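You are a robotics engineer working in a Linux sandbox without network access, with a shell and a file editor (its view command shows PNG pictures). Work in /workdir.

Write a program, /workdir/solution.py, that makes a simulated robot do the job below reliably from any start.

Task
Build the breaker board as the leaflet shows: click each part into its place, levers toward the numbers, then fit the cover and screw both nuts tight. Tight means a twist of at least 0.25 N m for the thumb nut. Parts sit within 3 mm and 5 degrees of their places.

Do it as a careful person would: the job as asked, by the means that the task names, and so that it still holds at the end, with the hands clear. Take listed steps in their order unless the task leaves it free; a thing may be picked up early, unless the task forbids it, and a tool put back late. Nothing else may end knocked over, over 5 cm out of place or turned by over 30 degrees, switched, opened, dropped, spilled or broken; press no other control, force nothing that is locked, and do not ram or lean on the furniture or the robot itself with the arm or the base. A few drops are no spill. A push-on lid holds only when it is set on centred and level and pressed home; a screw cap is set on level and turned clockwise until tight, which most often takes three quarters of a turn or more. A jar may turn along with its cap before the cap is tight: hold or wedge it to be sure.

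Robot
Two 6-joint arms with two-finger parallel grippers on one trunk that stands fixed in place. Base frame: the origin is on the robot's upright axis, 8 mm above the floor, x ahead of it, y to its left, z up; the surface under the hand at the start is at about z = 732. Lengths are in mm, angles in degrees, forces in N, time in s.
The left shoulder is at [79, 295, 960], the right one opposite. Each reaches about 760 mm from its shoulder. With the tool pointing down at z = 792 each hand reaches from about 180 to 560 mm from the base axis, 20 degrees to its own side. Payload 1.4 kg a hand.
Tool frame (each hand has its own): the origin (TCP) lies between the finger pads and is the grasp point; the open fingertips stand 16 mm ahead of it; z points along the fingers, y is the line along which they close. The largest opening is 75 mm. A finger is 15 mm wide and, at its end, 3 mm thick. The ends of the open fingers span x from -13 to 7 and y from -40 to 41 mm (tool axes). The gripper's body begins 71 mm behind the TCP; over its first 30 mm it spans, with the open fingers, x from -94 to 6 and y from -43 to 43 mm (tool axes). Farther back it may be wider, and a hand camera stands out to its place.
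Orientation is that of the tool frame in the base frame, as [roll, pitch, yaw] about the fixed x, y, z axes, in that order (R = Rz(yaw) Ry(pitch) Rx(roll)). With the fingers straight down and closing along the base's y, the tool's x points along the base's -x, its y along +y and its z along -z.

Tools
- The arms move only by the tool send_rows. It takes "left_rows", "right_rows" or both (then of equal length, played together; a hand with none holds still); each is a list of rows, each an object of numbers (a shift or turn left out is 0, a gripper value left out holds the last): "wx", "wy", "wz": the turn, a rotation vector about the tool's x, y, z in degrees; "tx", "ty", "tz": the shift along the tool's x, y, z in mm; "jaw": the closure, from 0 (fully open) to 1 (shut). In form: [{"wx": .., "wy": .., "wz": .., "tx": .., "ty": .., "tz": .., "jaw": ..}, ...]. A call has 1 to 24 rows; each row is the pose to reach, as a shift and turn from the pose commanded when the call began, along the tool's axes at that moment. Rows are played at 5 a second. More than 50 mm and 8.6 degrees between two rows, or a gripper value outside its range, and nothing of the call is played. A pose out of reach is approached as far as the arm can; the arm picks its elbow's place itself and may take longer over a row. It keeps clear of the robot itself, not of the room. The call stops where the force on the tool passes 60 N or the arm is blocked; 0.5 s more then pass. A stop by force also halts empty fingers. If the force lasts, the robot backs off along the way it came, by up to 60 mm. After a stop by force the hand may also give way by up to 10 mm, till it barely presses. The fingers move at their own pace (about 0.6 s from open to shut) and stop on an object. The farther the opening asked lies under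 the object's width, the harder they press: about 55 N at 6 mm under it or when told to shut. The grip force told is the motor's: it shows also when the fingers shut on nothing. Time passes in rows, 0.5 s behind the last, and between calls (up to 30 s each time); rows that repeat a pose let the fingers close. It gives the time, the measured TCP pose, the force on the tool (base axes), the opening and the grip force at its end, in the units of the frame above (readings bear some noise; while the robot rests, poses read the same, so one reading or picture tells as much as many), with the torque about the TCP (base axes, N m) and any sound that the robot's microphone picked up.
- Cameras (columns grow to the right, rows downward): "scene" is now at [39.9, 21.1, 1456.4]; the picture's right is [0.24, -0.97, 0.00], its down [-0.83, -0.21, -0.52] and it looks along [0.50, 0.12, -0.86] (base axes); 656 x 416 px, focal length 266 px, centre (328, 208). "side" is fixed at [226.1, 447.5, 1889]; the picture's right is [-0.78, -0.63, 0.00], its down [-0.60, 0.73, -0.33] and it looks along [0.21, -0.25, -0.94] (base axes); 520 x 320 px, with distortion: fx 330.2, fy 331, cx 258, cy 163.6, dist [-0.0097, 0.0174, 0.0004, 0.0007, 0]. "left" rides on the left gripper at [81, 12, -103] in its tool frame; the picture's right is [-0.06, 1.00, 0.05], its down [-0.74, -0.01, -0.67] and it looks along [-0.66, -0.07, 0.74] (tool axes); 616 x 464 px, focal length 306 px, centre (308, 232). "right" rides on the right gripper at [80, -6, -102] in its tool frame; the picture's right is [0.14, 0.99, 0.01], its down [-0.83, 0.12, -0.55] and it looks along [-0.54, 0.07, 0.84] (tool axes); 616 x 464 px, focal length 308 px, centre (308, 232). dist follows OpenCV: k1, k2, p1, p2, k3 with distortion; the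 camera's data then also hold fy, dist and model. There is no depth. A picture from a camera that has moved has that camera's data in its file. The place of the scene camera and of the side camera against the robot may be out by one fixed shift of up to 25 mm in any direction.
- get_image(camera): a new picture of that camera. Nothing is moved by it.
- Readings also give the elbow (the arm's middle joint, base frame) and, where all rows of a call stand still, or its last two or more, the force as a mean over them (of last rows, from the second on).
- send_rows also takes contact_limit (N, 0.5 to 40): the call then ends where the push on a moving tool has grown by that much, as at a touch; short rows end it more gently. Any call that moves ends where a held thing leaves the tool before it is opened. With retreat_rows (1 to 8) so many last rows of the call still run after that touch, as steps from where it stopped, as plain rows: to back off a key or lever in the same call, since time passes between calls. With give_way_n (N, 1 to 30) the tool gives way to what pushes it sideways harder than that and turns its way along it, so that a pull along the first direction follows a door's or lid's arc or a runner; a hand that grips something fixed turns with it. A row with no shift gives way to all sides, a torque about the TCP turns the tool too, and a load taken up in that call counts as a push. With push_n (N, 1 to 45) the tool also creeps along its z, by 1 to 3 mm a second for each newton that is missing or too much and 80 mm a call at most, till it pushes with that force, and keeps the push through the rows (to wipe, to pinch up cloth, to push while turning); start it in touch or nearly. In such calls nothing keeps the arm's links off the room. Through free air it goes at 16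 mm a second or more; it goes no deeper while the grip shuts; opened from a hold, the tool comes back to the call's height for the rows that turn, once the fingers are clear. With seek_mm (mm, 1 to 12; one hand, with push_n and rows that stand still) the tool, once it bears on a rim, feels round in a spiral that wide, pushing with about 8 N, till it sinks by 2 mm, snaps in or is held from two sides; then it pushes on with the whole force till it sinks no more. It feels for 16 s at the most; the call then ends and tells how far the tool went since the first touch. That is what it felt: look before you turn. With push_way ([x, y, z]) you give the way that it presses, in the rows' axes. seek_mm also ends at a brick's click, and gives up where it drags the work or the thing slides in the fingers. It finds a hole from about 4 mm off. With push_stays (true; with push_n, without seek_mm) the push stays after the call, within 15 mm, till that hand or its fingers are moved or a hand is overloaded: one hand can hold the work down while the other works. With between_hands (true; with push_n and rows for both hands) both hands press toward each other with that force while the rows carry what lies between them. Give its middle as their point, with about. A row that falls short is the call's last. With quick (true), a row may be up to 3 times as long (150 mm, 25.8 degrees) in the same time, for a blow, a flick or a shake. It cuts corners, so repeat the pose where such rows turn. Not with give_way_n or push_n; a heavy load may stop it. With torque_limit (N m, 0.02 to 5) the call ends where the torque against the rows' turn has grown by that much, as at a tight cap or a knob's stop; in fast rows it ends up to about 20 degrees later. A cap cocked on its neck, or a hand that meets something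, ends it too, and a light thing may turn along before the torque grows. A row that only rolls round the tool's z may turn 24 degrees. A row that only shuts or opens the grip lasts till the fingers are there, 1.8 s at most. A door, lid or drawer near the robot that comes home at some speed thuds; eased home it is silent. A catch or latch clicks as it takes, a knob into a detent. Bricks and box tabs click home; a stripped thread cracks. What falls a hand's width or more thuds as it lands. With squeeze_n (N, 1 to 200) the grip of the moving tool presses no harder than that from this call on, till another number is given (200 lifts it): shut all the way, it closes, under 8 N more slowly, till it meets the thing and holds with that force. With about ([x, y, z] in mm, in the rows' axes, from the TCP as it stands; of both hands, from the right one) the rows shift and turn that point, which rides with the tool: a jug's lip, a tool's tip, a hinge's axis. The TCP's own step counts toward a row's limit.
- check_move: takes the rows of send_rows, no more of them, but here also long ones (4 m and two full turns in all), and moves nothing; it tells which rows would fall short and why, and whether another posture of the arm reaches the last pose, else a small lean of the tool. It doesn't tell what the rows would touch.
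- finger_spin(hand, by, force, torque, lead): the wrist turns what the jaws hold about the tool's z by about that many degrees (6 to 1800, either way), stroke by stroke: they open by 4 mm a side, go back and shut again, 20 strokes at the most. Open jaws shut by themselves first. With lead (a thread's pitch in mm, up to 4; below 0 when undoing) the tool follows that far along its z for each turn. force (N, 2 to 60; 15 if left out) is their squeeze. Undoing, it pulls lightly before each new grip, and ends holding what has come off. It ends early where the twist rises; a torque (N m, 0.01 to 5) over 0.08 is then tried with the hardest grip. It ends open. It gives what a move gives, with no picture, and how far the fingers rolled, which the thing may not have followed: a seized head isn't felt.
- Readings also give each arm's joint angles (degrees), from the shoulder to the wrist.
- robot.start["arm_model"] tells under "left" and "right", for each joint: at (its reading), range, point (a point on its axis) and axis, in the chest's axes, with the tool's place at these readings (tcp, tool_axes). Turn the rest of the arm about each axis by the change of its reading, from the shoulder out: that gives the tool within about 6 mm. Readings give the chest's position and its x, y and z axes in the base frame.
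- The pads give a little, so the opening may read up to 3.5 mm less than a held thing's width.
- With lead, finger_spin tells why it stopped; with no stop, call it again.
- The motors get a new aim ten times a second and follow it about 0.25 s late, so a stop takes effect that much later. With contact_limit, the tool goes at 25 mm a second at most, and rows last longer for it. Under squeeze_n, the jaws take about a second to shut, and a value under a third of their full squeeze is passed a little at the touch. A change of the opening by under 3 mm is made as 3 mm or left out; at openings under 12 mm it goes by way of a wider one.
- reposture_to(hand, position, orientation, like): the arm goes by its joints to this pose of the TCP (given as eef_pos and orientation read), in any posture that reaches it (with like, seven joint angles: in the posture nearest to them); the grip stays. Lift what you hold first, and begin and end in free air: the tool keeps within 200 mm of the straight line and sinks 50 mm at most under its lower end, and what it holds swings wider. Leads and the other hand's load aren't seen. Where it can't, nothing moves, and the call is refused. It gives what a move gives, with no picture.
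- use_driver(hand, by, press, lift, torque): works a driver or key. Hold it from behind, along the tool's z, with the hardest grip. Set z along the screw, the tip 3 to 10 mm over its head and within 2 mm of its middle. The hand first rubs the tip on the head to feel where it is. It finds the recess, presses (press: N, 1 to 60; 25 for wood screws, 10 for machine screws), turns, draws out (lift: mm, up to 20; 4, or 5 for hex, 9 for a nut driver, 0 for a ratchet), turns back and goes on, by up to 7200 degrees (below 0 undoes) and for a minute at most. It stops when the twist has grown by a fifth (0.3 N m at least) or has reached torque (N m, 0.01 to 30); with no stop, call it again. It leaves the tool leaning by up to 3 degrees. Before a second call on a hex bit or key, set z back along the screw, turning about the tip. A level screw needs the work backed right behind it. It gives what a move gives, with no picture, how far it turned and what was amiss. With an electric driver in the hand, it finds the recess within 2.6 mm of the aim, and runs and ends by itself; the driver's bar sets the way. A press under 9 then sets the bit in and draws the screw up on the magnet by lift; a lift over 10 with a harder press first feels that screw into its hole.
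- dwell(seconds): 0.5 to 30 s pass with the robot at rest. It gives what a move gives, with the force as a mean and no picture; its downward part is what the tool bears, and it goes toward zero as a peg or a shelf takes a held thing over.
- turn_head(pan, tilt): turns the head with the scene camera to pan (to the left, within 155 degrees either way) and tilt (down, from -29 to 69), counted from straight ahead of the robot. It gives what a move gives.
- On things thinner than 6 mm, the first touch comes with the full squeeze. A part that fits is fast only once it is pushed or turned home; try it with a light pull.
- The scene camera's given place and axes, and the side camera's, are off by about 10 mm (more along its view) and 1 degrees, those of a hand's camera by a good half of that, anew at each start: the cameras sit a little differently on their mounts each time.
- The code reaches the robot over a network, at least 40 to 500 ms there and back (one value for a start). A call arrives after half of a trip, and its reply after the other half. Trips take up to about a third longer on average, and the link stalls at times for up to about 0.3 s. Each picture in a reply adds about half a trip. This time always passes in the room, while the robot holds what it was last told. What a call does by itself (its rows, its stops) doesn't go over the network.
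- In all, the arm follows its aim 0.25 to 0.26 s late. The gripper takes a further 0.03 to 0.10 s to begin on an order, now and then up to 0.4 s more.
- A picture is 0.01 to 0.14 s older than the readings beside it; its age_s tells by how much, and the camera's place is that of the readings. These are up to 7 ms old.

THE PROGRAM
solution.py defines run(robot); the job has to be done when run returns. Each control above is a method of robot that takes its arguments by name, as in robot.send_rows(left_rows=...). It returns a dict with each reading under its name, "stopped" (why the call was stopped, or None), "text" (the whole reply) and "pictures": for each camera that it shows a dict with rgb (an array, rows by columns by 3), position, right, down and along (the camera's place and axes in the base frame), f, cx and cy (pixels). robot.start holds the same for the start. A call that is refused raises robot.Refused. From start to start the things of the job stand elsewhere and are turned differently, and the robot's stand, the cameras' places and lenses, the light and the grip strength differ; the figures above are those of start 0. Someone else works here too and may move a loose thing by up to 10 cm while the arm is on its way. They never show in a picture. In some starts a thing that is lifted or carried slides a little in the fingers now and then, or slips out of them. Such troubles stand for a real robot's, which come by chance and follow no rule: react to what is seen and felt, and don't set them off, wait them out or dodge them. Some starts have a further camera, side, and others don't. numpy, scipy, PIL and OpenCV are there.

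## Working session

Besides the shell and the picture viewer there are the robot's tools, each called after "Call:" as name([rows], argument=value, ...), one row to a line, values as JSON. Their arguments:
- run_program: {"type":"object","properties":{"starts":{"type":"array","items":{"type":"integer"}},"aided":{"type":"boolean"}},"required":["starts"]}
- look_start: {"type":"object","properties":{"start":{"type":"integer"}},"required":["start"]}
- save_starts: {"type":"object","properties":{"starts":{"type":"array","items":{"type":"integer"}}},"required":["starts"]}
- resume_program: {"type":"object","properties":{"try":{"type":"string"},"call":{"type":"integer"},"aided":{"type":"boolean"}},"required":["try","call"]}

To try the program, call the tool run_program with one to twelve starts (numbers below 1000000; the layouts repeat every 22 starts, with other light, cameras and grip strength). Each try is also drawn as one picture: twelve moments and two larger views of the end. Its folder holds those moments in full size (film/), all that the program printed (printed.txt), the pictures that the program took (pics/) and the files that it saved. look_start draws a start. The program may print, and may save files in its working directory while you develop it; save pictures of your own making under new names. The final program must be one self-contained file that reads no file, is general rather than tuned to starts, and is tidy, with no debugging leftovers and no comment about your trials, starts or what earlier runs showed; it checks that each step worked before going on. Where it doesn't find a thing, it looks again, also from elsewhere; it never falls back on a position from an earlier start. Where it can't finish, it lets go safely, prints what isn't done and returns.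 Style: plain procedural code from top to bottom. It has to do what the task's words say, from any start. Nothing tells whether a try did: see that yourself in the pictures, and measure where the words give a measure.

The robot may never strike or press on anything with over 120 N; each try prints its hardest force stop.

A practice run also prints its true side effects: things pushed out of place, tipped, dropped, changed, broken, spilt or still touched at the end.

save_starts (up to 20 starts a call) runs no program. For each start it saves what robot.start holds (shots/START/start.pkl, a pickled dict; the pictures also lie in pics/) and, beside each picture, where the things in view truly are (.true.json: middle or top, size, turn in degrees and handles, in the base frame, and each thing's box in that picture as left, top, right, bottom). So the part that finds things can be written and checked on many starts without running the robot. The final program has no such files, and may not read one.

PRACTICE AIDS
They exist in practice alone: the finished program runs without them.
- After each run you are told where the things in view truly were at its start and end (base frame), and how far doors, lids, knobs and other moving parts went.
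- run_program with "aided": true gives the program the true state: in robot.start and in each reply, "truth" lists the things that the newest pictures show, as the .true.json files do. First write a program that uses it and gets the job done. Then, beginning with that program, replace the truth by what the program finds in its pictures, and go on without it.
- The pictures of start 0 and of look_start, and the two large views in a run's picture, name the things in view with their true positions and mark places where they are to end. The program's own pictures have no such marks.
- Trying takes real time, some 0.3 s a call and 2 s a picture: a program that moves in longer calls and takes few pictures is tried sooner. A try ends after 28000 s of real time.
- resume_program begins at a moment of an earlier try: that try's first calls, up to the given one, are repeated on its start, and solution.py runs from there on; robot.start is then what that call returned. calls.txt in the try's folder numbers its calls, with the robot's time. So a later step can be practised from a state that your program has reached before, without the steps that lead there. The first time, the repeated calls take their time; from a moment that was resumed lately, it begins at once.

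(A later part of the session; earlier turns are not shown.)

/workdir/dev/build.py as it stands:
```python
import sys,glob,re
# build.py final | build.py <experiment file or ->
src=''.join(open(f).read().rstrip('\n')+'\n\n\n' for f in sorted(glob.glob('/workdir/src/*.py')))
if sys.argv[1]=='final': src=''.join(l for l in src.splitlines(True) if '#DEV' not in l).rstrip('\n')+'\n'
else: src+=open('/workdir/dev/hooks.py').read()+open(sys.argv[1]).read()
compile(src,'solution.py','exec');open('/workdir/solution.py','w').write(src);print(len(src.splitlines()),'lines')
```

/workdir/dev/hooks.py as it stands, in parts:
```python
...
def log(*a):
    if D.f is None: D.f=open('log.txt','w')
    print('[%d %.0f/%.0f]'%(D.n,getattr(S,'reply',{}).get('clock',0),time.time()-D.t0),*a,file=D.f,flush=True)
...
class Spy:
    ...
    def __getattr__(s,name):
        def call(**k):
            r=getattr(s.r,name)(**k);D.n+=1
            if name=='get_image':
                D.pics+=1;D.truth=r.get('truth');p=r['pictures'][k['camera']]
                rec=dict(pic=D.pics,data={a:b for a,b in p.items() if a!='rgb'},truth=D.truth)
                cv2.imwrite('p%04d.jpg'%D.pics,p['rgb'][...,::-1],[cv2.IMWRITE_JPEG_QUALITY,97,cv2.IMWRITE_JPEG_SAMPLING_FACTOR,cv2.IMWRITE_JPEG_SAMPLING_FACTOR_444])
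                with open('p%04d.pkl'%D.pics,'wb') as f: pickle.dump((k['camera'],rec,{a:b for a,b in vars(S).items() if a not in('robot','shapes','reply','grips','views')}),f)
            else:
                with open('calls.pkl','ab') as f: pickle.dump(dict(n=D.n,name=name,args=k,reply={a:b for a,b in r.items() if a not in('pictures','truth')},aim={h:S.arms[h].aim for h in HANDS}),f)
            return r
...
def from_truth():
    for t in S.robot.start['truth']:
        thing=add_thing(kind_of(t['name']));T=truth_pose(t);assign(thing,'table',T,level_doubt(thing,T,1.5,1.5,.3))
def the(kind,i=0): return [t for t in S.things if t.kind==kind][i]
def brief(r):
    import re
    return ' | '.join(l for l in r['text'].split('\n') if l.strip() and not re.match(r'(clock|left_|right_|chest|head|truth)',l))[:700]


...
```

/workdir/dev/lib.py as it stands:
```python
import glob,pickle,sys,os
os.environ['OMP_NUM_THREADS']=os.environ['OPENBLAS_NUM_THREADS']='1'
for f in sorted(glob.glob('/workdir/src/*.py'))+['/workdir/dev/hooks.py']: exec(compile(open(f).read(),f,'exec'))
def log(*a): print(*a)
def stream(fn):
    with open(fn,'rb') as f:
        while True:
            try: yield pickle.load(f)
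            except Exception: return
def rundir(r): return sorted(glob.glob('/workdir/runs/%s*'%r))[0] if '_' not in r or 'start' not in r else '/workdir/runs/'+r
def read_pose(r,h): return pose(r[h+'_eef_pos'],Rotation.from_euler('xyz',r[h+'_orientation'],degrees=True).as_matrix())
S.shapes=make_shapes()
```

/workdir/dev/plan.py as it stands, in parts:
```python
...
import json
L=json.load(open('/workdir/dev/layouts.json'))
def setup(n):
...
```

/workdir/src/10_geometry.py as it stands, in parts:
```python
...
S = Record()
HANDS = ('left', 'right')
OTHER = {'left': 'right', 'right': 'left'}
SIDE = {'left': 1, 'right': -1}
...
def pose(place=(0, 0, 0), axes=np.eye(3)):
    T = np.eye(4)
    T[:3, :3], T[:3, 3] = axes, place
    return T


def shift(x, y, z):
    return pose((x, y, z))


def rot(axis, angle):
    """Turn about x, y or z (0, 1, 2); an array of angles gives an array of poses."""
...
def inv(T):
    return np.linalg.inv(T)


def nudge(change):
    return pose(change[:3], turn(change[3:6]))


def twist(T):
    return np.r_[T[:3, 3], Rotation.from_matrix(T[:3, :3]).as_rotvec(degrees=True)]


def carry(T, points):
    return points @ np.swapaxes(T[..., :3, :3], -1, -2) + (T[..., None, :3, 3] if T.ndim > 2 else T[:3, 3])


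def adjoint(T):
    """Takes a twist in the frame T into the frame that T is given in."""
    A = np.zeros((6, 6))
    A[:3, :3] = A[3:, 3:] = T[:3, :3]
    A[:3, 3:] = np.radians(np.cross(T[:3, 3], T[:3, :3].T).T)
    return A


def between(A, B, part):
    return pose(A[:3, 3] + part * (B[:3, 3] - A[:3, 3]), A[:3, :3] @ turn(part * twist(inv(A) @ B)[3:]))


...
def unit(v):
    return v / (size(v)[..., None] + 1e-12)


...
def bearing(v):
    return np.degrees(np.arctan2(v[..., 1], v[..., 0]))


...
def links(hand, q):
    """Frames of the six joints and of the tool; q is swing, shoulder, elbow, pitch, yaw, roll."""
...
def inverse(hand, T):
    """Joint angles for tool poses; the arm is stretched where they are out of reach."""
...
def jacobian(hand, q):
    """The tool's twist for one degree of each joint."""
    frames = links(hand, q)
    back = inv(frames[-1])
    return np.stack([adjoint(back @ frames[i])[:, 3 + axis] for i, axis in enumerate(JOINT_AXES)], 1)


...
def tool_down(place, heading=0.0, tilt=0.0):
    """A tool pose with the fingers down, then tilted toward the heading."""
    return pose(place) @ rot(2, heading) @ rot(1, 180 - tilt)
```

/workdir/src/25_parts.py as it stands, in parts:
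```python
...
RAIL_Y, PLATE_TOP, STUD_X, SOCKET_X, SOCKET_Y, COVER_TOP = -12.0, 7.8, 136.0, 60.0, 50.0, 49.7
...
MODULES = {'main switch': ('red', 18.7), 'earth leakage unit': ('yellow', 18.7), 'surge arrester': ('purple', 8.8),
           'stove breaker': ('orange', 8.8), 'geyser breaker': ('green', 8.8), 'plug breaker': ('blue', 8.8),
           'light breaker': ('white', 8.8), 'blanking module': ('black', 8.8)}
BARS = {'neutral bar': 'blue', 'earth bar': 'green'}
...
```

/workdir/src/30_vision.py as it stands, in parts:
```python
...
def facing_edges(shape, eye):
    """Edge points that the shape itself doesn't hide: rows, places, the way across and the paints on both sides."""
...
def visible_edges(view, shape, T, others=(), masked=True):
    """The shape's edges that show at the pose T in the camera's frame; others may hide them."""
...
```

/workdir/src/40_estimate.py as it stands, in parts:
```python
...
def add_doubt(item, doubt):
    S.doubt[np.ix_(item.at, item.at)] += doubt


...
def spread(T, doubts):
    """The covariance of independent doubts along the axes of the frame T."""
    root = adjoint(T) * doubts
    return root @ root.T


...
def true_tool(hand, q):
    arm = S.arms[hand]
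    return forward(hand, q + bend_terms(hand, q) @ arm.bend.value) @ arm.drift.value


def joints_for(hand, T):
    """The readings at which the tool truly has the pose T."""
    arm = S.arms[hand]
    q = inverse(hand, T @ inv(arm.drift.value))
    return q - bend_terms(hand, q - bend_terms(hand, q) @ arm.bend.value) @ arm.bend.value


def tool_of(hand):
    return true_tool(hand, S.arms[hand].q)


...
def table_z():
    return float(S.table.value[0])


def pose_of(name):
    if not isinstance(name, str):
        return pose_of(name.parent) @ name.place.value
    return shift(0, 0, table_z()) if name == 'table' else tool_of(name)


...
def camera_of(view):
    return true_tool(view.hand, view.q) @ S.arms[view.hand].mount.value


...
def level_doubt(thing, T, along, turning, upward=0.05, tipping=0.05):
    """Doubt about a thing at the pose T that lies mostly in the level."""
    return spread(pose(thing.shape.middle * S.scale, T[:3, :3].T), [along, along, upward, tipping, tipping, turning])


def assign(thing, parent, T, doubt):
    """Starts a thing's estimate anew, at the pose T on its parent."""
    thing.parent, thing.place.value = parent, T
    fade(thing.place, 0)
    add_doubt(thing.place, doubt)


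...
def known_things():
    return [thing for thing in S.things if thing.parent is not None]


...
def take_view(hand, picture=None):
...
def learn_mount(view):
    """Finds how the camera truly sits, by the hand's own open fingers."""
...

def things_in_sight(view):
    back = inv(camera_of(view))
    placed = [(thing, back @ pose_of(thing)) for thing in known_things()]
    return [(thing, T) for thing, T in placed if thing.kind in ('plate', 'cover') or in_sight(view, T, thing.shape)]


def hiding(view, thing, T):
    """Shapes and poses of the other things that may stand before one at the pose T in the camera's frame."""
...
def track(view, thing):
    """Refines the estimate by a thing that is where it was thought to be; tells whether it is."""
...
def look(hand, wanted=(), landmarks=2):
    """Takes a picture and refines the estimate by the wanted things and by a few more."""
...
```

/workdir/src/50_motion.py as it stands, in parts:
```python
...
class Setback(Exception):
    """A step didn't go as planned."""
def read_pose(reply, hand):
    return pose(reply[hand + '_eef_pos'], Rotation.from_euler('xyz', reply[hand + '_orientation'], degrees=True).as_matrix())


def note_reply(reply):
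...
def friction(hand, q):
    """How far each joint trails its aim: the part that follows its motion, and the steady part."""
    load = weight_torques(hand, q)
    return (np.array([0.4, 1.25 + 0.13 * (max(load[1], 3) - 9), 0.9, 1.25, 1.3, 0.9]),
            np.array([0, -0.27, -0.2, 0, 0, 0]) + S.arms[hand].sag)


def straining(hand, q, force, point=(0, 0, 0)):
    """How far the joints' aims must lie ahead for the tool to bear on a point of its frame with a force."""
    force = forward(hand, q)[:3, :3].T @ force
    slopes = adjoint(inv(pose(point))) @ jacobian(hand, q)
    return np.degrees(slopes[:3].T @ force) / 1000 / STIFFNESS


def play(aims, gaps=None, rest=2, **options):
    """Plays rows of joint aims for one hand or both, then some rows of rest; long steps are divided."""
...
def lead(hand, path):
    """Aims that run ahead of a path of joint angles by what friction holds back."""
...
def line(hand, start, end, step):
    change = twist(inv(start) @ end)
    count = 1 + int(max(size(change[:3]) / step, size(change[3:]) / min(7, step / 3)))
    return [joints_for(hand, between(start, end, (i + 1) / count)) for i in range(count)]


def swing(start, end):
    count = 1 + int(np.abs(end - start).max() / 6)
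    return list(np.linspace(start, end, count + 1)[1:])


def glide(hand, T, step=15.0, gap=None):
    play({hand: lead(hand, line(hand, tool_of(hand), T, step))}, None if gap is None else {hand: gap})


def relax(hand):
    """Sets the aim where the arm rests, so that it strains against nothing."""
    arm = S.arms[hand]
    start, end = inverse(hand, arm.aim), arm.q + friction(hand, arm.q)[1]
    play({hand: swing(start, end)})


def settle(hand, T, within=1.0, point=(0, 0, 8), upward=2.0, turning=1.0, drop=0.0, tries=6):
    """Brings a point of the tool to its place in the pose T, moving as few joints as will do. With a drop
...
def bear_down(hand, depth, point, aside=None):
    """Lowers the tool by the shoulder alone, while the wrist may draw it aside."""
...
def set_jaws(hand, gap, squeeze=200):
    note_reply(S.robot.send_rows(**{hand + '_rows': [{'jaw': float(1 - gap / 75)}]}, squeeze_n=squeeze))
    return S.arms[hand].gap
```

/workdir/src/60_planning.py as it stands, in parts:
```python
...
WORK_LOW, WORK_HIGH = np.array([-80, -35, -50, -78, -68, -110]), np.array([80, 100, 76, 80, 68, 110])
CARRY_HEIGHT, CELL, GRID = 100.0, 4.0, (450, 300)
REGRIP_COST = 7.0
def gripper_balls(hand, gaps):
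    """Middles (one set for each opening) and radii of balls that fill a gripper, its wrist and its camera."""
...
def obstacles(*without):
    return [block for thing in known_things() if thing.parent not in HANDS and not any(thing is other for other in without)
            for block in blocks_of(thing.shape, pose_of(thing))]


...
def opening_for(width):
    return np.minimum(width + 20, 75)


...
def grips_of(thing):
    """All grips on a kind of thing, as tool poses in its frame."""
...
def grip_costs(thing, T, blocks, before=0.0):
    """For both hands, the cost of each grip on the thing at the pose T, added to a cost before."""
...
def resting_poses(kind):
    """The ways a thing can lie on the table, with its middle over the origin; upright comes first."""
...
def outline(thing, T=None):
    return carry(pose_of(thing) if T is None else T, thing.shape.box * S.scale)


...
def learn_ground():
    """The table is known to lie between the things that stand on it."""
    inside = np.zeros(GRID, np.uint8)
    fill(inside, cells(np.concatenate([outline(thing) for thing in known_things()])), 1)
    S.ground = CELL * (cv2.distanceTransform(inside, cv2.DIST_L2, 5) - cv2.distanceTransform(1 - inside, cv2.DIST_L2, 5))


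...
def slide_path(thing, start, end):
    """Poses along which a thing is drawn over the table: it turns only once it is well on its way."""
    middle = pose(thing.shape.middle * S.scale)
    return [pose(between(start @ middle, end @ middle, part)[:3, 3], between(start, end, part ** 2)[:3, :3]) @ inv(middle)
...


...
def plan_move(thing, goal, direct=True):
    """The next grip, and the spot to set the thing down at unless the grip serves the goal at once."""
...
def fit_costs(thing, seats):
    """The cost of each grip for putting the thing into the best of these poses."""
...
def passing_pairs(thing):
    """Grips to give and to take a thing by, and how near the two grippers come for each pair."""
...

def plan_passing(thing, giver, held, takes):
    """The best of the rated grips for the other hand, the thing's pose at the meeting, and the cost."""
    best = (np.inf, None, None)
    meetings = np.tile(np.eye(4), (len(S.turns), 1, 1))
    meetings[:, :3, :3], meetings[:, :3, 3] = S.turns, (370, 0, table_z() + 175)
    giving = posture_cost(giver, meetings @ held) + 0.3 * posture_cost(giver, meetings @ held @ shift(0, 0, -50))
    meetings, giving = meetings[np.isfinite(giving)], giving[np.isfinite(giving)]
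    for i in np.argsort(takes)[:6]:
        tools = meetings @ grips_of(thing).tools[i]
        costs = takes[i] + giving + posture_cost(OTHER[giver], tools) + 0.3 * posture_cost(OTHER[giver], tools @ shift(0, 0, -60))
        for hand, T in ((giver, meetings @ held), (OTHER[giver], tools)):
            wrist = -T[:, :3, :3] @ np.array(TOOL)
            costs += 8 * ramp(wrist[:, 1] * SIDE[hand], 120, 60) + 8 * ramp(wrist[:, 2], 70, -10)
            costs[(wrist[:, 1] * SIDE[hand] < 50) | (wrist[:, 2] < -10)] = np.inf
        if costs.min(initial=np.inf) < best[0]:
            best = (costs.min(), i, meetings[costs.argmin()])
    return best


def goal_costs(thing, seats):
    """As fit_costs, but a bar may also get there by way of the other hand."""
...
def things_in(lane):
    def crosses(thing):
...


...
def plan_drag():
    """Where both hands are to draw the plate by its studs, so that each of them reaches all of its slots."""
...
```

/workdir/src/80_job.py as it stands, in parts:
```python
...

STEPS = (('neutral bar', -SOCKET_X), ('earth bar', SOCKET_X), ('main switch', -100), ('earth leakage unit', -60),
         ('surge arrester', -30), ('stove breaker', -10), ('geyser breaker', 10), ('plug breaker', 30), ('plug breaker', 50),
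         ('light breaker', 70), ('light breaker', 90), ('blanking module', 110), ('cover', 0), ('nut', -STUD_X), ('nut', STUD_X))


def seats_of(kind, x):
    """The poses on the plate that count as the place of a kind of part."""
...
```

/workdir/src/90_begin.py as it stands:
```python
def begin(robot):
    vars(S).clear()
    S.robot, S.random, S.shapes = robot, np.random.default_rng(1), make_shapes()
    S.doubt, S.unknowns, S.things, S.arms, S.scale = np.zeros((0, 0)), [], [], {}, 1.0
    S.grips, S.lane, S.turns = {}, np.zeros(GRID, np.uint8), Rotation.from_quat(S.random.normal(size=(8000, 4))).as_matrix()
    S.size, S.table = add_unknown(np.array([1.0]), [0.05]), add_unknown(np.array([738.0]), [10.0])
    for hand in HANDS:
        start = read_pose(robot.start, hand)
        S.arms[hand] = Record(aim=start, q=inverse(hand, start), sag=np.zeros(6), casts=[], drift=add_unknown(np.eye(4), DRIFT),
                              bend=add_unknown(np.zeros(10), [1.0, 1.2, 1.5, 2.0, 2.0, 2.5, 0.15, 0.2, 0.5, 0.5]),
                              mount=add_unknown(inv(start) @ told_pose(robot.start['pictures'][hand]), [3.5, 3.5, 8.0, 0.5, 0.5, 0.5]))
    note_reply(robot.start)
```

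View /workdir/v/a.png

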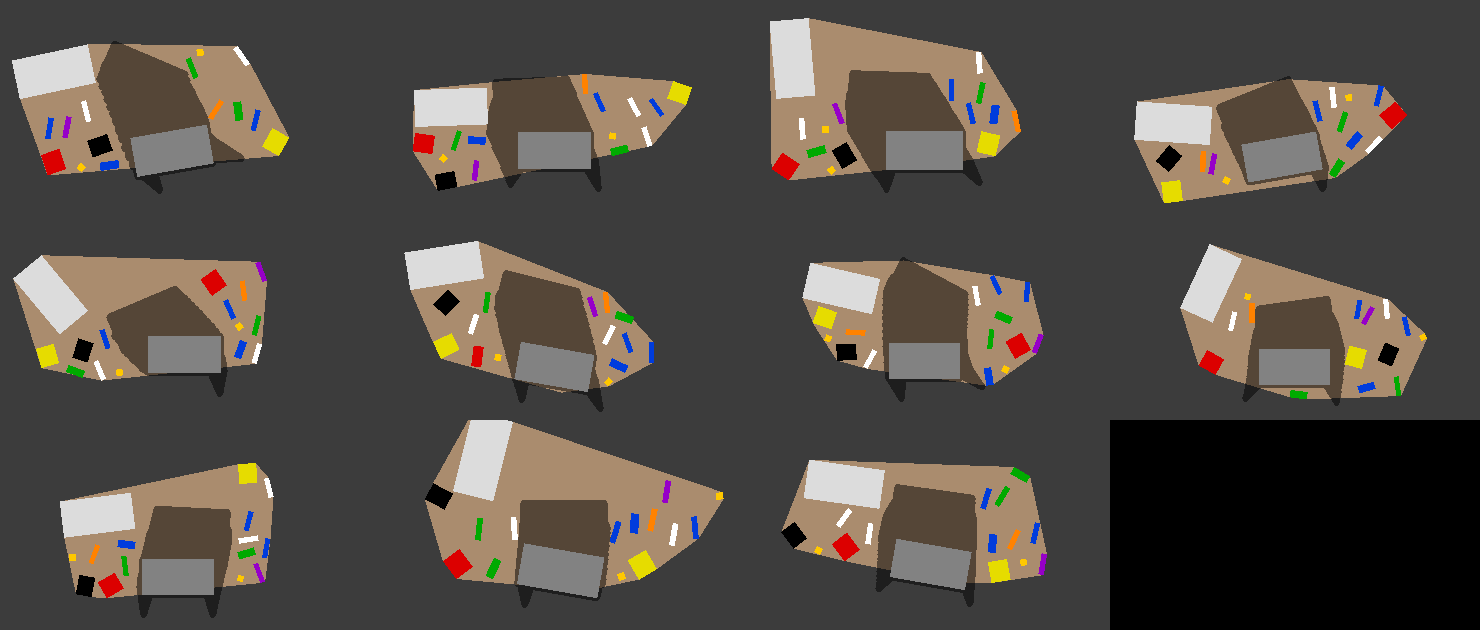

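View /workdir/start0/pics/000_scene.png

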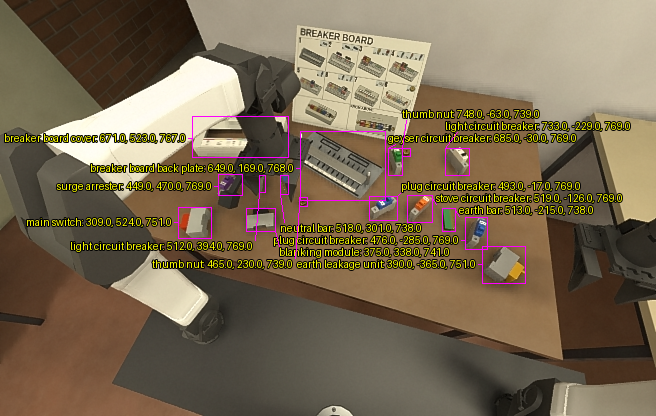

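View /workdir/v/map0.png

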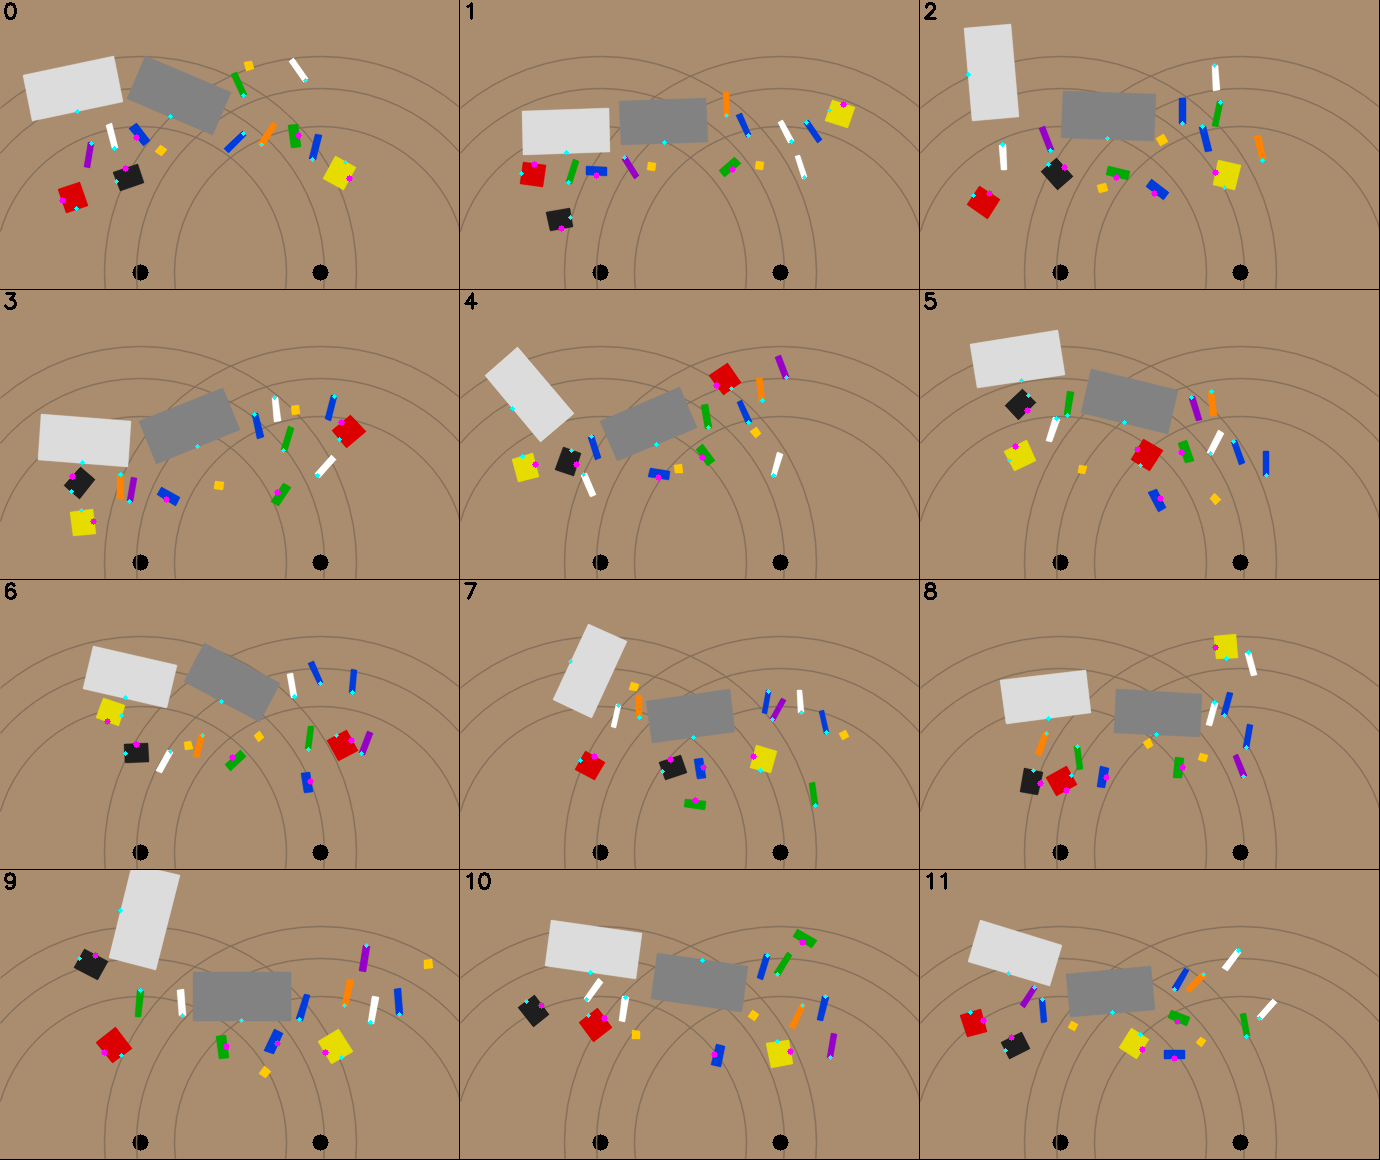

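```bash
cd /workdir && cat > src/70_handling.py <<'EOF'
# ---------------------------------------------------------------- carrying things

def load_of(hand):
    return next((thing for thing in S.things if thing.parent == hand), None)


def raised(hand, T, height=CARRY_HEIGHT):
    """The tool pose T, lifted till the gripper and its load are this high over the table."""
    middles, radii = gripper_balls(hand, 60.0)
    lowest, load = (carry(T, middles)[:, 2] - radii).min(), load_of(hand)
    if load:
        lowest = min(lowest, outline(load, T @ load.place.value)[:, 2].min())
    return shift(0, 0, max(0, table_z() + height - lowest)) @ T


def go(hand, T, gap=None):
    """Goes up, over all things and down to the tool pose T."""
    start, end = raised(hand, tool_of(hand)), raised(hand, T)
    across = [raised(hand, true_tool(hand, q)) for q in swing(joints_for(hand, start), joints_for(hand, end))]
    path = line(hand, tool_of(hand), start, 22) + [joints_for(hand, step) for step in across] + line(hand, end, T, 18)
    play({hand: lead(hand, path)}, None if gap is None else {hand: gap})


def park(hand):
    frames = links(hand, S.arms[hand].q)
    if min(frames[k][1, 3] * SIDE[hand] for k in (3, 6)) < 310:
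        go(hand, tool_down((290, 380 * SIDE[hand], table_z() + 230), 20 * SIDE[hand]))


def travel(hand, T, gap=None):
    park(OTHER[hand])
    go(hand, T, gap)


def sight(hand, thing, needed=True):
    """Makes sure that a loose thing is still where it was."""
    view = look(hand, [thing], 1)
    if not view.found and (needed or well_in_sight(view, thing)):
        S.doubted.append(thing)
        raise Setback(f"the {thing.kind} isn't where it was")


def reach_round(hand, thing, grip):
    """Lowers the open fingers on both sides of a thing."""
    grips = grips_of(thing)

    def over(height):
        return shift(0, 0, height) @ pose_of(thing) @ grips.tools[grip]

    go(hand, raised(hand, over(0)), opening_for(grips.widths[grip]))
    sight(hand, thing, needed=False)
    hover = outline(thing)[:, 2].max() - over(0)[2, 3] + 28
    glide(hand, over(hover))
    sight(hand, thing)
    settle(hand, over(hover), 3, upward=6, turning=2.5, tries=3)
    glide(hand, over(8), 8)
    look(hand, [thing], 0)
    settle(hand, over(0), 1.5, upward=3, turning=1.5, drop=7, tries=4)
    bear_down(hand, tool_of(hand)[2, 3] - over(0)[2, 3], (0, 0, 8))
    relax(hand)
    log('  round', thing.kind, twist(inv(over(0)) @ tool_of(hand)))  #DEV


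def pinch(hand, thing, grip):
    width = grips_of(thing).widths[grip]
    log('  pinch', thing.kind, width, set_jaws(hand, 0))  #DEV
    if not -5 < set_jaws(hand, 0) - width < 2.5:
        S.doubted.append(thing)
        raise Setback(f"the fingers didn't get the {thing.kind}")


def take(hand, thing, grip):
    """Shuts the fingers, which draws the thing square between them."""
    pinch(hand, thing, grip)
    tool = grips_of(thing).tools[grip]
    miss = twist(inv(tool_of(hand)) @ pose_of(thing) @ tool) * [1, 0, 1, 0, 1, 0]
    assign(thing, hand, nudge(miss) @ inv(tool), spread(tool, [1.5, 0.7, 1.5, 1.5, 2, 1.5]))
    thing.grip = grip


def watch_load(hand, also=()):
    """Sees how the load sits in the fingers now; it may have slid."""
    load = load_of(hand)
    tool = inv(load.place.value)
    if S.arms[hand].gap < grips_of(load).widths[load.grip] - 6:
        raise Setback(f'the {load.kind} slipped')
    add_doubt(load.place, spread(tool, [0.2, 0.1, 0.2, 0.2, 0.4, 0.2]))
    view = look(hand, [load, *also], 0)
    if load not in view.found:
        add_doubt(load.place, spread(tool, [4, 0.5, 4, 1, 8, 1]))
        if not track(view, load):
            raise Setback(f"the {load.kind} can't be made out in the fingers")
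    return view


def pick(hand, thing, grip):
    park(OTHER[hand])
    reach_round(hand, thing, grip)
    take(hand, thing, grip)
    glide(hand, raised(hand, tool_of(hand)), 18)
    watch_load(hand)
    log('  held', twist(thing.place.value @ grips_of(thing).tools[grip]))  #DEV


def laid(thing, T):
    """The pose on the table in which a thing comes to rest from the pose T."""
    rest = max(resting_poses(thing.kind), key=lambda rest: rest[2, :3] @ T[2, :3])
    A = T @ inv(rest)
    return shift(*carry(T, thing.shape.middle * S.scale)[:2], 0) @ rot(2, bearing(A[:2, 0] + [A[1, 1], -A[0, 1]])) @ rest


def leave(thing, T, along, turning):
    T = laid(thing, T)
    assign(thing, 'table', T, level_doubt(thing, T, along, turning))


def let_go(hand, width):
    relax(hand)
    set_jaws(hand, opening_for(width))


def put_down(hand, spot):
    thing = load_of(hand)

    def over(height):
        return shift(0, 0, table_z() + height) @ laid(thing, spot) @ inv(thing.place.value)

    travel(hand, raised(hand, over(0)))
    watch_load(hand)
    glide(hand, over(12))
    look(hand, [thing], 1)
    middle = carry(thing.place.value, thing.shape.middle * S.scale)
    settle(hand, over(0), 4, middle, upward=5, turning=3, drop=10, tries=2)
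    bear_down(hand, outline(thing)[:, 2].min() - table_z() + 3, middle)
    let_go(hand, S.arms[hand].gap)
    leave(thing, pose_of(thing), 3, 3)
    glide(hand, shift(0, 0, 45) @ tool_of(hand))
    found = look(hand, [thing], 1).found
    glide(hand, raised(hand, tool_of(hand)), 25)
    if not found:
        S.doubted.append(thing)
        raise Setback(f"the {thing.kind} didn't stay as it was put")


def draw(thing, grips, end):
    """Draws a large thing over the table with one hand or both."""
    for hand in HANDS:
        park(hand)
    for hand, grip in grips.items():
        reach_round(hand, thing, grip)
    for hand, grip in grips.items():
        pinch(hand, thing, grip)
    stops = [pose_of(thing)] + slide_path(thing, pose_of(thing), end)
    holds = {hand: inv(stops[0]) @ tool_of(hand) for hand in grips}
    path = [shift(0, 0, 2) @ between(A, B, part) for A, B in zip(stops, stops[1:]) for part in (0.5, 1)]
    try:
        play({hand: lead(hand, [joints_for(hand, T @ hold) for T in path]) for hand, hold in holds.items()})
    finally:
        poses = [tool_of(hand) @ inv(hold) for hand, hold in holds.items()]
        leave(thing, between(poses[0], poses[-1], 0.5), 5, 3)
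    for hand, grip in grips.items():
        let_go(hand, grips_of(thing).widths[grip])
    for hand in grips:
        glide(hand, raised(hand, tool_of(hand), CARRY_HEIGHT + 20))
    for hand in grips:
        sight(hand, thing)


def pass_over(giver, seats):
    """Hands a bar to the other hand, which takes it by its flanks."""
    thing, taker = load_of(giver), OTHER[giver]
    grips, held = grips_of(thing), inv(thing.place.value)
    cost, grip, meeting = plan_passing(thing, giver, held, taking_costs(thing, giver, thing.grip, seats))
    log('  meeting', cost, grip, meeting)  #DEV
    if np.isinf(cost):
        raise Setback(f"the hands can't meet at the {thing.kind}")

    def before(distance):
        return pose_of(thing) @ grips.tools[grip] @ shift(0, 0, -distance)

    go(taker, shift(0, 50 * SIDE[taker], 0) @ meeting @ grips.tools[grip] @ shift(0, 0, -60), opening_for(grips.widths[grip]))
    go(giver, shift(0, 30 * SIDE[giver], 0) @ meeting @ held @ shift(0, 0, -50))
    glide(giver, meeting @ held)
    settle(giver, meeting @ held, 8, upward=8, turning=3, tries=1)
    relax(giver)
    watch_load(giver)
    for distance, within in ((60, 8), (30, 2), (0, 1.5)):
        glide(taker, before(distance), 10)
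        if not look(taker, [thing], 0).found and distance == 30:
            raise Setback(f"the {thing.kind} can't be made out in the other hand")
        if distance < 60:
            settle(taker, before(distance), within, upward=within, turning=1.5, tries=4)
    relax(taker)
    take(taker, thing, grip)
    let_go(giver, S.arms[giver].gap)
    glide(giver, tool_of(giver) @ shift(0, 0, -50), 10)
    glide(giver, shift(0, 60 * SIDE[giver], 0) @ tool_of(giver), 30)
    park(giver)
    watch_load(taker)
    log('  held', twist(thing.place.value @ grips.tools[grip]))  #DEV
EOF
cat > src/75_fitting.py <<'EOF'
# ---------------------------------------------------------------- fitting parts to the plate

def rims_of(kind):
    """The heights over its seat at which a part must be in line along the plate and across it."""
    return np.multiply({'cover': (16, 16), 'nut': (13, 13)}.get(kind, (4.5, 4.5) if kind in BARS else (10, 6.5)), S.scale)


def offset_from(seat, thing):
    """How far a thing is off its seat, along the plate's axes."""
    miss = twist(inv(pose_of(S.plate) @ seat) @ pose_of(thing))
    return (miss.reshape(2, 3) @ seat[:3, :3].T).ravel()


def board_marks(hand):
    """The plate and the fitted parts that tell best where the board is."""
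    fitted = [thing for thing in S.things if thing.parent is S.plate and thing.kind != 'nut']
    return [S.plate] + (fitted[::-1][:9:2] if load_of(hand).kind in ('cover', 'nut') else [])


def push(hand, q, forces, point):
    """Presses straight down on a point of the tool's frame, with the arm at the joint angles q."""
    drag, sag = friction(hand, q)
    return play({hand: [q + sag + np.eye(6)[1] * drag + straining(hand, q, (0, 0, -force), point) for force in forces]}, rest=0)


def set_in(hand, seat):
    """Lowers the load past the rims round its seat."""
    thing = load_of(hand)
    rims = rims_of(thing.kind)
    aside = 5 if thing.kind in MODULES else 0

    def over(x, y, height):
        return pose_of(S.plate) @ shift(x, y, height) @ seat @ inv(thing.place.value)

    travel(hand, raised(hand, over(2 * aside, 0, 0)))
    watch_load(hand, board_marks(hand))
    settle(hand, raised(hand, over(aside, 0, 0)), 3, upward=12, turning=1.5, tries=2)
    for attempt in range(7):
        foot = carry(thing.place.value, np.array([0, RAIL_Y, COVER_TOP]) * (thing.kind == 'cover'))
        glide(hand, over(aside, 0, rims[0] + 8), 10)
        arc = (adjoint(inv(pose(foot, (inv(tool_of(hand)) @ pose_of(S.plate))[:3, :3]))) @ jacobian(hand, S.arms[hand].q))[:3, 1]
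        x, y = (0, 0.6, -0.6, 0, 1.2, -1.2, 0)[attempt], (rims[0] - rims[1]) * arc[1] / arc[2]
        for _ in range(4):
            watch_load(hand, board_marks(hand))
            if settle(hand, over(x, y, rims[0]), 0.7, foot, 2.5, 0.35 if thing.kind == 'cover' else 0.6, 7, 4) == 0:
                break
        log('  ABOVE', attempt, offset_from(seat, thing), arc / arc[2])  #DEV
        bear_down(hand, offset_from(seat, thing)[2] - rims[1] + 4, foot)
        for slide in range(3):
            watch_load(hand, board_marks(hand))
            miss = offset_from(seat, thing)
            log('  DOWN', thing.kind, hand, attempt, slide, miss)  #DEV
            if miss[2] < rims[1] - 1.5:
                return foot
            if miss[2] > rims[0] - 0.5 or slide == 2:
                break
            way = -pose_of(S.plate)[:2, :2] @ miss[:2]
            bear_down(hand, 4, foot, np.r_[way + unit(way) * (4 + 2 * slide), -miss[5]])
        glide(hand, shift(0, 0, 12) @ tool_of(hand), 6)
    raise Setback(f"the {thing.kind} won't go into its place")


def click_in(hand, seat):
    thing = load_of(hand)
    foot = set_in(hand, seat)
    heard = push(hand, joints_for(hand, pose_of(S.plate) @ shift(0, 0, 1) @ seat @ inv(thing.place.value)), (2, 5, 5), foot)['text']
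    watch_load(hand, board_marks(hand))
    log('  PUSHED', offset_from(seat, thing), S.arms[hand].force, 'heard' in heard and heard[heard.find('heard'):][:30])  #DEV
    if offset_from(seat, thing)[2] > 4:
        raise Setback(f'the {thing.kind} is caught over its seat')
    q = S.arms[hand].q
    for force in (12,) if thing.kind == 'cover' else (13, 20, 27, 34, 41, 46):
        if 'snap' not in heard:
            heard = push(hand, q, (force - 4, force), foot)['text']
            log('  press', force, S.arms[hand].force, 'heard' in heard and heard[heard.find('heard'):][:30])  #DEV
    play({hand: swing(inverse(hand, S.arms[hand].aim), q + friction(hand, q)[1])})
    watch_load(hand, board_marks(hand))
    log('  SEATED', thing.kind, hand, offset_from(seat, thing))  #DEV
    if 'snap' not in heard and thing.kind != 'cover':
        raise Setback(f"the {thing.kind} didn't click")
    let_go(hand, S.arms[hand].gap)
    assign(thing, S.plate, seat, np.diag([0.5, 0.5, 0.3, 0.3, 0.3, 0.5]) ** 2)
    glide(hand, raised(hand, tool_of(hand)))


def screw_on(hand, seat):
    raise Setback('todo')
EOF
python3 - <<'EOF'
import re
p='/workdir/src/60_planning.py';s=open(p).read()
s=s.replace("CARRY_HEIGHT, CELL, GRID = 100.0,","CARRY_HEIGHT, CELL, GRID = 108.0,")
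s=s.replace('''def plan_passing(''','''def taking_costs(thing, giver, grip, seats):
    giving, taking, near = passing_pairs(thing)
    costs = np.full(len(grips_of(thing).costs), np.inf)
    costs[taking] = fit_costs(thing, seats)[HANDS.index(OTHER[giver]), taking] + near[list(giving).index(grip)]
    return costs


def plan_passing(''')
open(p,'w').write(s)
p='/workdir/src/40_estimate.py';s=open(p).read()
s=s.replace('''def things_in_sight(''','''def well_in_sight(view, thing):
    T = inv(camera_of(view)) @ pose_of(thing)
    shown = visible_edges(view, thing.shape, T, hiding(view, thing, T))
    return len(shown.rows) > 0.8 * len(facing_edges(thing.shape, inv(T)[:3, 3] / S.scale)[0])


def things_in_sight(''')
open(p,'w').write(s)
p='/workdir/src/90_begin.py';s=open(p).read()
s=s.replace("S.grips, S.lane, S.turns = {},","S.doubted = []\n    S.grips, S.lane, S.turns = {},")
open(p,'w').write(s)
EOF
cat >> src/80_job.py <<'EOF'


def carry_out(thing, plan):
    log('PLAN', thing.kind, plan.hand, 'cost %.1f' % plan.cost, 'spot', plan.spot is not None and plan.spot[:3, 3], 'q', inverse(plan.hand, pose_of(thing) @ grips_of(thing).tools[plan.grip]).round())  #DEV
    if np.isinf(plan.cost):
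        raise Setback(f'no hand can get at the {thing.kind}')
    if thing.kind == 'cover' and plan.spot is not None:
        draw(thing, {plan.hand: plan.grip}, plan.spot)
        return
    pick(plan.hand, thing, plan.grip)
    if plan.spot is not None:
        put_down(plan.hand, plan.spot)


def bring_plate():
    """Clears a lane and draws the plate to where both hands can work on it."""
    drag = plan_drag()
    S.lane, end = drag.lane, drag.path[-1]
    log('DRAG', end[:3, 3], drag.cost, [t.kind for t in things_in(S.lane)])  #DEV
    for _ in S.things:
        crossed = things_in(S.lane)
        if crossed:
            thing = min(crossed, key=lambda thing: grip_costs(thing, pose_of(thing), obstacles(thing)).min())
            seats = [end @ seat for kind, x in STEPS if kind == thing.kind for seat in seats_of(kind, x)]
            carry_out(thing, plan_move(thing, goal_costs(thing, seats), direct=False))
    draw(S.plate, drag.grips, end)
    S.lane = np.zeros(GRID, np.uint8)


def advance(kind, x):
    """Does the next thing that brings a part to its place; tells whether it is there."""
    seats = [pose_of(S.plate) @ seat for seat in seats_of(kind, x)]
    loose = [thing for thing in known_things() if thing.kind == kind and thing.parent is not S.plate]
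    thing, plan = min(((thing, plan_move(thing, goal_costs(thing, seats))) for thing in loose), key=lambda pair: pair[1].cost)
    carry_out(thing, plan)
    if plan.spot is not None:
        return False
    if grips_of(thing).uses[thing.grip] == 'pass':
        pass_over(thing.parent, seats)
    hand = thing.parent
    seat = min(seats_of(kind, x), key=lambda seat: fit_costs(thing, [pose_of(S.plate) @ seat])[HANDS.index(hand), thing.grip])
    (screw_on if kind == 'nut' else click_in)(hand, seat)
    return True
EOF
cat > dev/e4.py <<'EOF'
def calib():
    for h in HANDS:
        s=SIDE[h]
        for p,yaw,gap in(([330,330*s,980],10*s,75),([330,200*s,960],-35*s,50)):
            travel(h,tool_down(p,yaw,0),gap);v=take_view(h);f=learn_mount(v);log('mount',f.match);look(h,(),4)
def screw_on(hand,seat):
    thing=load_of(hand);a=S.arms[hand]
    try: foot=set_in(hand,seat)
    except Setback: log('NOT IN');raise
    r=push(hand,a.q,(2,4,4),foot);watch_load(hand,board_marks(hand));log('NUT pushed',offset_from(seat,thing),brief(r))
    relax(hand)
    for k in range(3):
        r=note_reply(S.robot.finger_spin(hand=hand,by=360,force=20,torque=.4,lead=.8));a.aim=read_pose(r,hand);log('SPIN',brief(r),a.gap)
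        assign(thing,S.plate,shift(0,0,5)@seat,np.diag([1,1,5,1,1,1])**2);add_doubt(S.plate.place,level_doubt(S.plate,pose_of(S.plate),2,1));look(hand,[S.plate,the('cover'),thing],0);log('NUT',offset_from(seat,thing))
    glide(hand,raised(hand,tool_of(hand)))
def run(robot):
    begin(Spy(robot));from_truth();S.plate=the('plate');calib();learn_ground()
    three=abs(pose_of(S.plate)[0,3]-514)<4
    try:
        bring_plate()
        for kind,x in (STEPS[:3] if three else STEPS[-3:-1]):
            for _ in range(4):
                if advance(kind,x): break
    except Exception: log(traceback.format_exc())
EOF
python3 - <<'EOF'
import json
L=json.load(open('/workdir/dev/layouts.json'))
for n in('1','3'): print([t['centre'] for t in L[n] if 'plate' in t['name']])
p='/workdir/dev/hooks.py';s=open(p).read()
s=s.replace("if a not in('robot','shapes','reply','grips','views')","if a not in('robot','shapes','reply','grips','views','turns','ground','lane')")
open(p,'w').write(s)
EOF
python3 dev/build.py dev/e4.py; df -h /workdir | tail -1; du -sh runs
```

```text
[[562, 89, 766]]
[[514, 135, 780]]
1741 lines
/dev/vda        252G  2.2G   79G   3% /
734M	runs
```

Call:
run_program(starts=[1,3], aided=true)

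```text
start 1: the program ran to its end; ended at 65 s after 42 calls; force stops 0; side effects: none; picture: runs/013_start1/film.png
truly, at the start (base frame, mm): breaker board back plate middle [562.0, 89.0, 766.0], turned -88.0 degrees; breaker board cover middle [529.0, 414.0, 765.0], turned -88.0 degrees; main switch middle [384.0, 523.0, 750.0], turned -8.0 degrees; earth leakage unit middle [586.0, -500.0, 750.0], turned -19.0 degrees; surge arrester middle [408.0, 199.0, 767.0], turned 122.0 degrees; stove circuit breaker middle [621.0, -122.0, 767.0], turned -88.0 degrees; geyser circuit breaker middle [395.0, 393.0, 767.0], turned -108.0 degrees; plug circuit breaker middle [549.0, -179.0, 767.0], turned -66.0 degrees; plug circuit breaker middle [528.0, -409.0, 767.0], turned 125.0 degrees; light circuit breaker middle [529.0, -319.0, 767.0], turned -62.0 degrees; light circuit breaker middle [411.0, -370.0, 767.0], turned -72.0 degrees; blanking module middle [234.0, 434.0, 741.0], turned -169.0 degrees; neutral bar middle [396.0, 311.0, 738.0], turned -93.0 degrees; earth bar middle [411.0, -133.0, 738.0], turned -49.0 degrees; thumb nut middle [414.0, -232.0, 739.0], turned 173.0 degrees; thumb nut middle [413.0, 129.0, 739.0], turned -9.0 degrees
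truly, at the end (base frame, mm): breaker board back plate middle [562.0, 89.0, 766.0], turned -88.0 degrees; breaker board cover middle [529.0, 414.0, 765.0], turned -88.0 degrees; main switch middle [384.0, 523.0, 750.0], turned -8.0 degrees; earth leakage unit middle [586.0, -500.0, 750.0], turned -19.0 degrees; surge arrester middle [308.0, 282.0, 767.0], turned 0.0 degrees; stove circuit breaker middle [621.0, -122.0, 767.0], turned -88.0 degrees; geyser circuit breaker middle [395.0, 393.0, 767.0], turned -108.0 degrees; plug circuit breaker middle [549.0, -179.0, 767.0], turned -66.0 degrees; plug circuit breaker middle [528.0, -409.0, 767.0], turned 125.0 degrees; light circuit breaker middle [529.0, -319.0, 767.0], turned -62.0 degrees; light circuit breaker middle [411.0, -370.0, 767.0], turned -72.0 degrees; blanking module middle [234.0, 434.0, 741.0], turned -169.0 degrees; neutral bar middle [396.0, 311.0, 738.0], turned -93.0 degrees; earth bar middle [411.0, -133.0, 738.0], turned -49.0 degrees; thumb nut middle [414.0, -232.0, 739.0], turned 173.0 degrees; thumb nut middle [413.0, 129.0, 739.0], turned -9.0 degrees

start 3: the program ran to its end; ended at 47 s after 29 calls; force stops 0; side effects: nb nut1 is still touched; picture: runs/013_start3/film.png
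truly, at the start (base frame, mm): breaker board back plate middle [514.0, 135.0, 780.0], turned -68.0 degrees; breaker board cover middle [465.0, 485.0, 779.0], turned -94.0 degrees; main switch middle [496.0, -396.0, 764.0], turned 41.0 degrees; earth leakage unit middle [191.0, 490.0, 764.0], turned -83.0 degrees; surge arrester middle [302.0, 327.0, 781.0], turned -100.0 degrees; stove circuit breaker middle [311.0, 366.0, 781.0], turned 88.0 degrees; geyser circuit breaker middle [470.0, -192.0, 781.0], turned -108.0 degrees; plug circuit breaker middle [574.0, -337.0, 781.0], turned 76.0 degrees; plug circuit breaker middle [514.0, -92.0, 781.0], turned 104.0 degrees; light circuit breaker middle [378.0, -318.0, 781.0], turned -133.0 degrees; light circuit breaker middle [569.0, -154.0, 781.0], turned 96.0 degrees; blanking module middle [324.0, 501.0, 754.0], turned 50.0 degrees; neutral bar middle [279.0, 206.0, 751.0], turned -120.0 degrees; earth bar middle [285.0, -170.0, 751.0], turned 148.0 degrees; thumb nut middle [567.0, -217.0, 752.0], turned 8.0 degrees; thumb nut middle [316.0, 37.0, 752.0], turned 81.0 degrees
truly, at the end (base frame, mm): breaker board back plate middle [514.0, 135.0, 780.0], turned -68.0 degrees; breaker board cover middle [465.0, 485.0, 779.0], turned -94.0 degrees; main switch middle [496.0, -396.0, 764.0], turned 41.0 degrees; earth leakage unit middle [191.0, 490.0, 764.0], turned -83.0 degrees; surge arrester middle [302.0, 327.0, 781.0], turned -100.0 degrees; stove circuit breaker middle [311.0, 366.0, 781.0], turned 88.0 degrees; geyser circuit breaker middle [470.0, -192.0, 781.0], turned -108.0 degrees; plug circuit breaker middle [574.0, -337.0, 781.0], turned 76.0 degrees; plug circuit breaker middle [514.0, -92.0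, 781.0], turned 104.0 degrees; light circuit breaker middle [378.0, -318.0, 781.0], turned -133.0 degrees; light circuit breaker middle [569.0, -154.0, 781.0], turned 96.0 degrees; blanking module middle [324.0, 501.0, 754.0], turned 50.0 degrees; neutral bar middle [279.0, 206.0, 751.0], turned -120.0 degrees; earth bar middle [285.0, -170.0, 751.0], turned 148.0 degrees; thumb nut middle [567.0, -217.0, 752.0], turned 8.0 degrees; thumb nut middle [315.0, 39.0, 858.0], turned 83.0 degrees
```

```bash
cd /workdir && cat > dev/lg.sh <<'EOF'
#!/bin/bash
# lg.sh run [n]: log without settle/fit lines, plus last n raw lines
for d in runs/$1*; do echo "== $d"; grep -v -e '  settle' -e '  stepped' -e '  fit ' -e '^  File' -e '^    ' -e 'Traceback' -e '^$' -e mount $d/log.txt | cut -c1-170 | tail -${3:-60}; echo '--'; grep -e '  fit ' $d/log.txt | tail -${2:-3} | cut -c1-130; done
EOF
chmod +x dev/lg.sh; dev/lg.sh 013 8; ls runs/013_start1/*.jpg | tail -1; ls runs/013_start3/*.jpg | tail -1; python3 dev/show.py 013_start3 1.2 4 160,140,460,440 9-12
```

```text
== runs/013_start1
[14 20/20] DRAG [355.   -0.  727.7] 13.713625727375858 ['surge arrester', 'earth bar', 'nut']
[14 20/20] PLAN surge arrester left cost 8.2 spot [304.  284.  727.7] q [-14.  35.  17.  33.   5. -45.]
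[24 36/33]   round surge arrester [-0.64 -2.69 -2.88  0.21  0.74  0.07]
[25 38/35]   pinch surge arrester 16.856662349478615 16.8
[28 41/41]   held [-0.47 -0.03  2.25 -1.8  -0.88 -0.04]
[40 60/72] PLAN nut left cost 9.2 spot [244.   336.   729.32] q [-25.  44.   8.  31.   2. -16.]
<run_path>.Setback: the nut isn't where it was
--
[28 41/41]     fit 12 surge arrester OK m0.91 n59 s1.1 [ 1.7 -0.7  1.  -0.1 -2.   0.5]
[31 48/54]     fit 13 surge arrester OK m0.87 n59 s0.3 [ 0.2 -0.1  0.3 -0.3  0.  -0.1]
[33 50/60]     fit 14 neutral bar OK m0.65 n96 s0.6 [-1.6  1.5 -0.5  0.2  0.1 -0.2]
[33 50/60]     fit 14 surge arrester OK m0.82 n59 s0.2 [ 0.2  0.1  0.1  0.1 -0.2  0. ]
[39 58/70]     fit 15 neutral bar OK m0.60 n85 s0.3 [-0.3  1.1 -0.1  0.2  0.  -0.1]
[39 58/70]     fit 15 surge arrester OK m0.65 n114 s0.3 [-1.9 -0.4  0.6 -0.1  0.  -0.4]
[42 65/76]     fit 16 plate OK m0.88 n432 s2.4 [ 3.7 -0.8  0.6  0.2 -0.5 -0.1]
[42 65/76]     fit 16 nut no m0.27 n47 s0.0 [-0.4  0.3 -0.1 -0.  -0.  -0. ]
== runs/013_start3
[13 19/19] DRAG [330.    50.   750.57] 12.8016710685712 ['neutral bar', 'nut']
[13 19/19] PLAN nut left cost 8.0 spot [220.   264.   750.57] q [-35.  37.  19.  35.  -7. -86.]
[25 41/36]   round nut [ 1.24  1.27  0.28 -1.5   0.16 -0.03]
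[26 42/38]   pinch nut 22.640416277607965 23.0
<run_path>.Setback: the nut can't be made out in the fingers
--
[13 19/18]     fit 8 main switch OK m0.97 n122 s1.1 [-0.7 -0.3 -0.3  0.1 -0.2  0.1]
[16 28/26]     fit 9 plate OK m0.90 n236 s1.6 [ 3.3  2.1  0.8 -0.2 -0.2 -0.3]
[16 28/26]     fit 9 nut OK m0.76 n46 s1.6 [ 2.4 -1.1  1.   0.2  0.2 -0. ]
[18 31/29]     fit 10 plate OK m0.97 n84 s1.1 [ 1.   0.2 -0.1 -0.3  0.2  0.2]
[18 31/29]     fit 10 nut OK m0.72 n47 s4.2 [-0.2  0.2  2.8  0.4 -0.1  0. ]
[20 34/31]     fit 11 nut OK m0.72 n48 s1.2 [-0.4 -0.2  1.4  0.1  0.1  0. ]
[29 46/44]     fit 12 nut no m0.58 n27 s0.5 [-0.1  0.  -0.6  0.8  1.5 -0. ]
[29 46/44]     fit 12 nut no m0.60 n28 s1.2 [-0.  -0.1 -0.4 -2.3  1.  -0.1]
runs/013_start1/p0016.jpg
runs/013_start3/p0012.jpg
```

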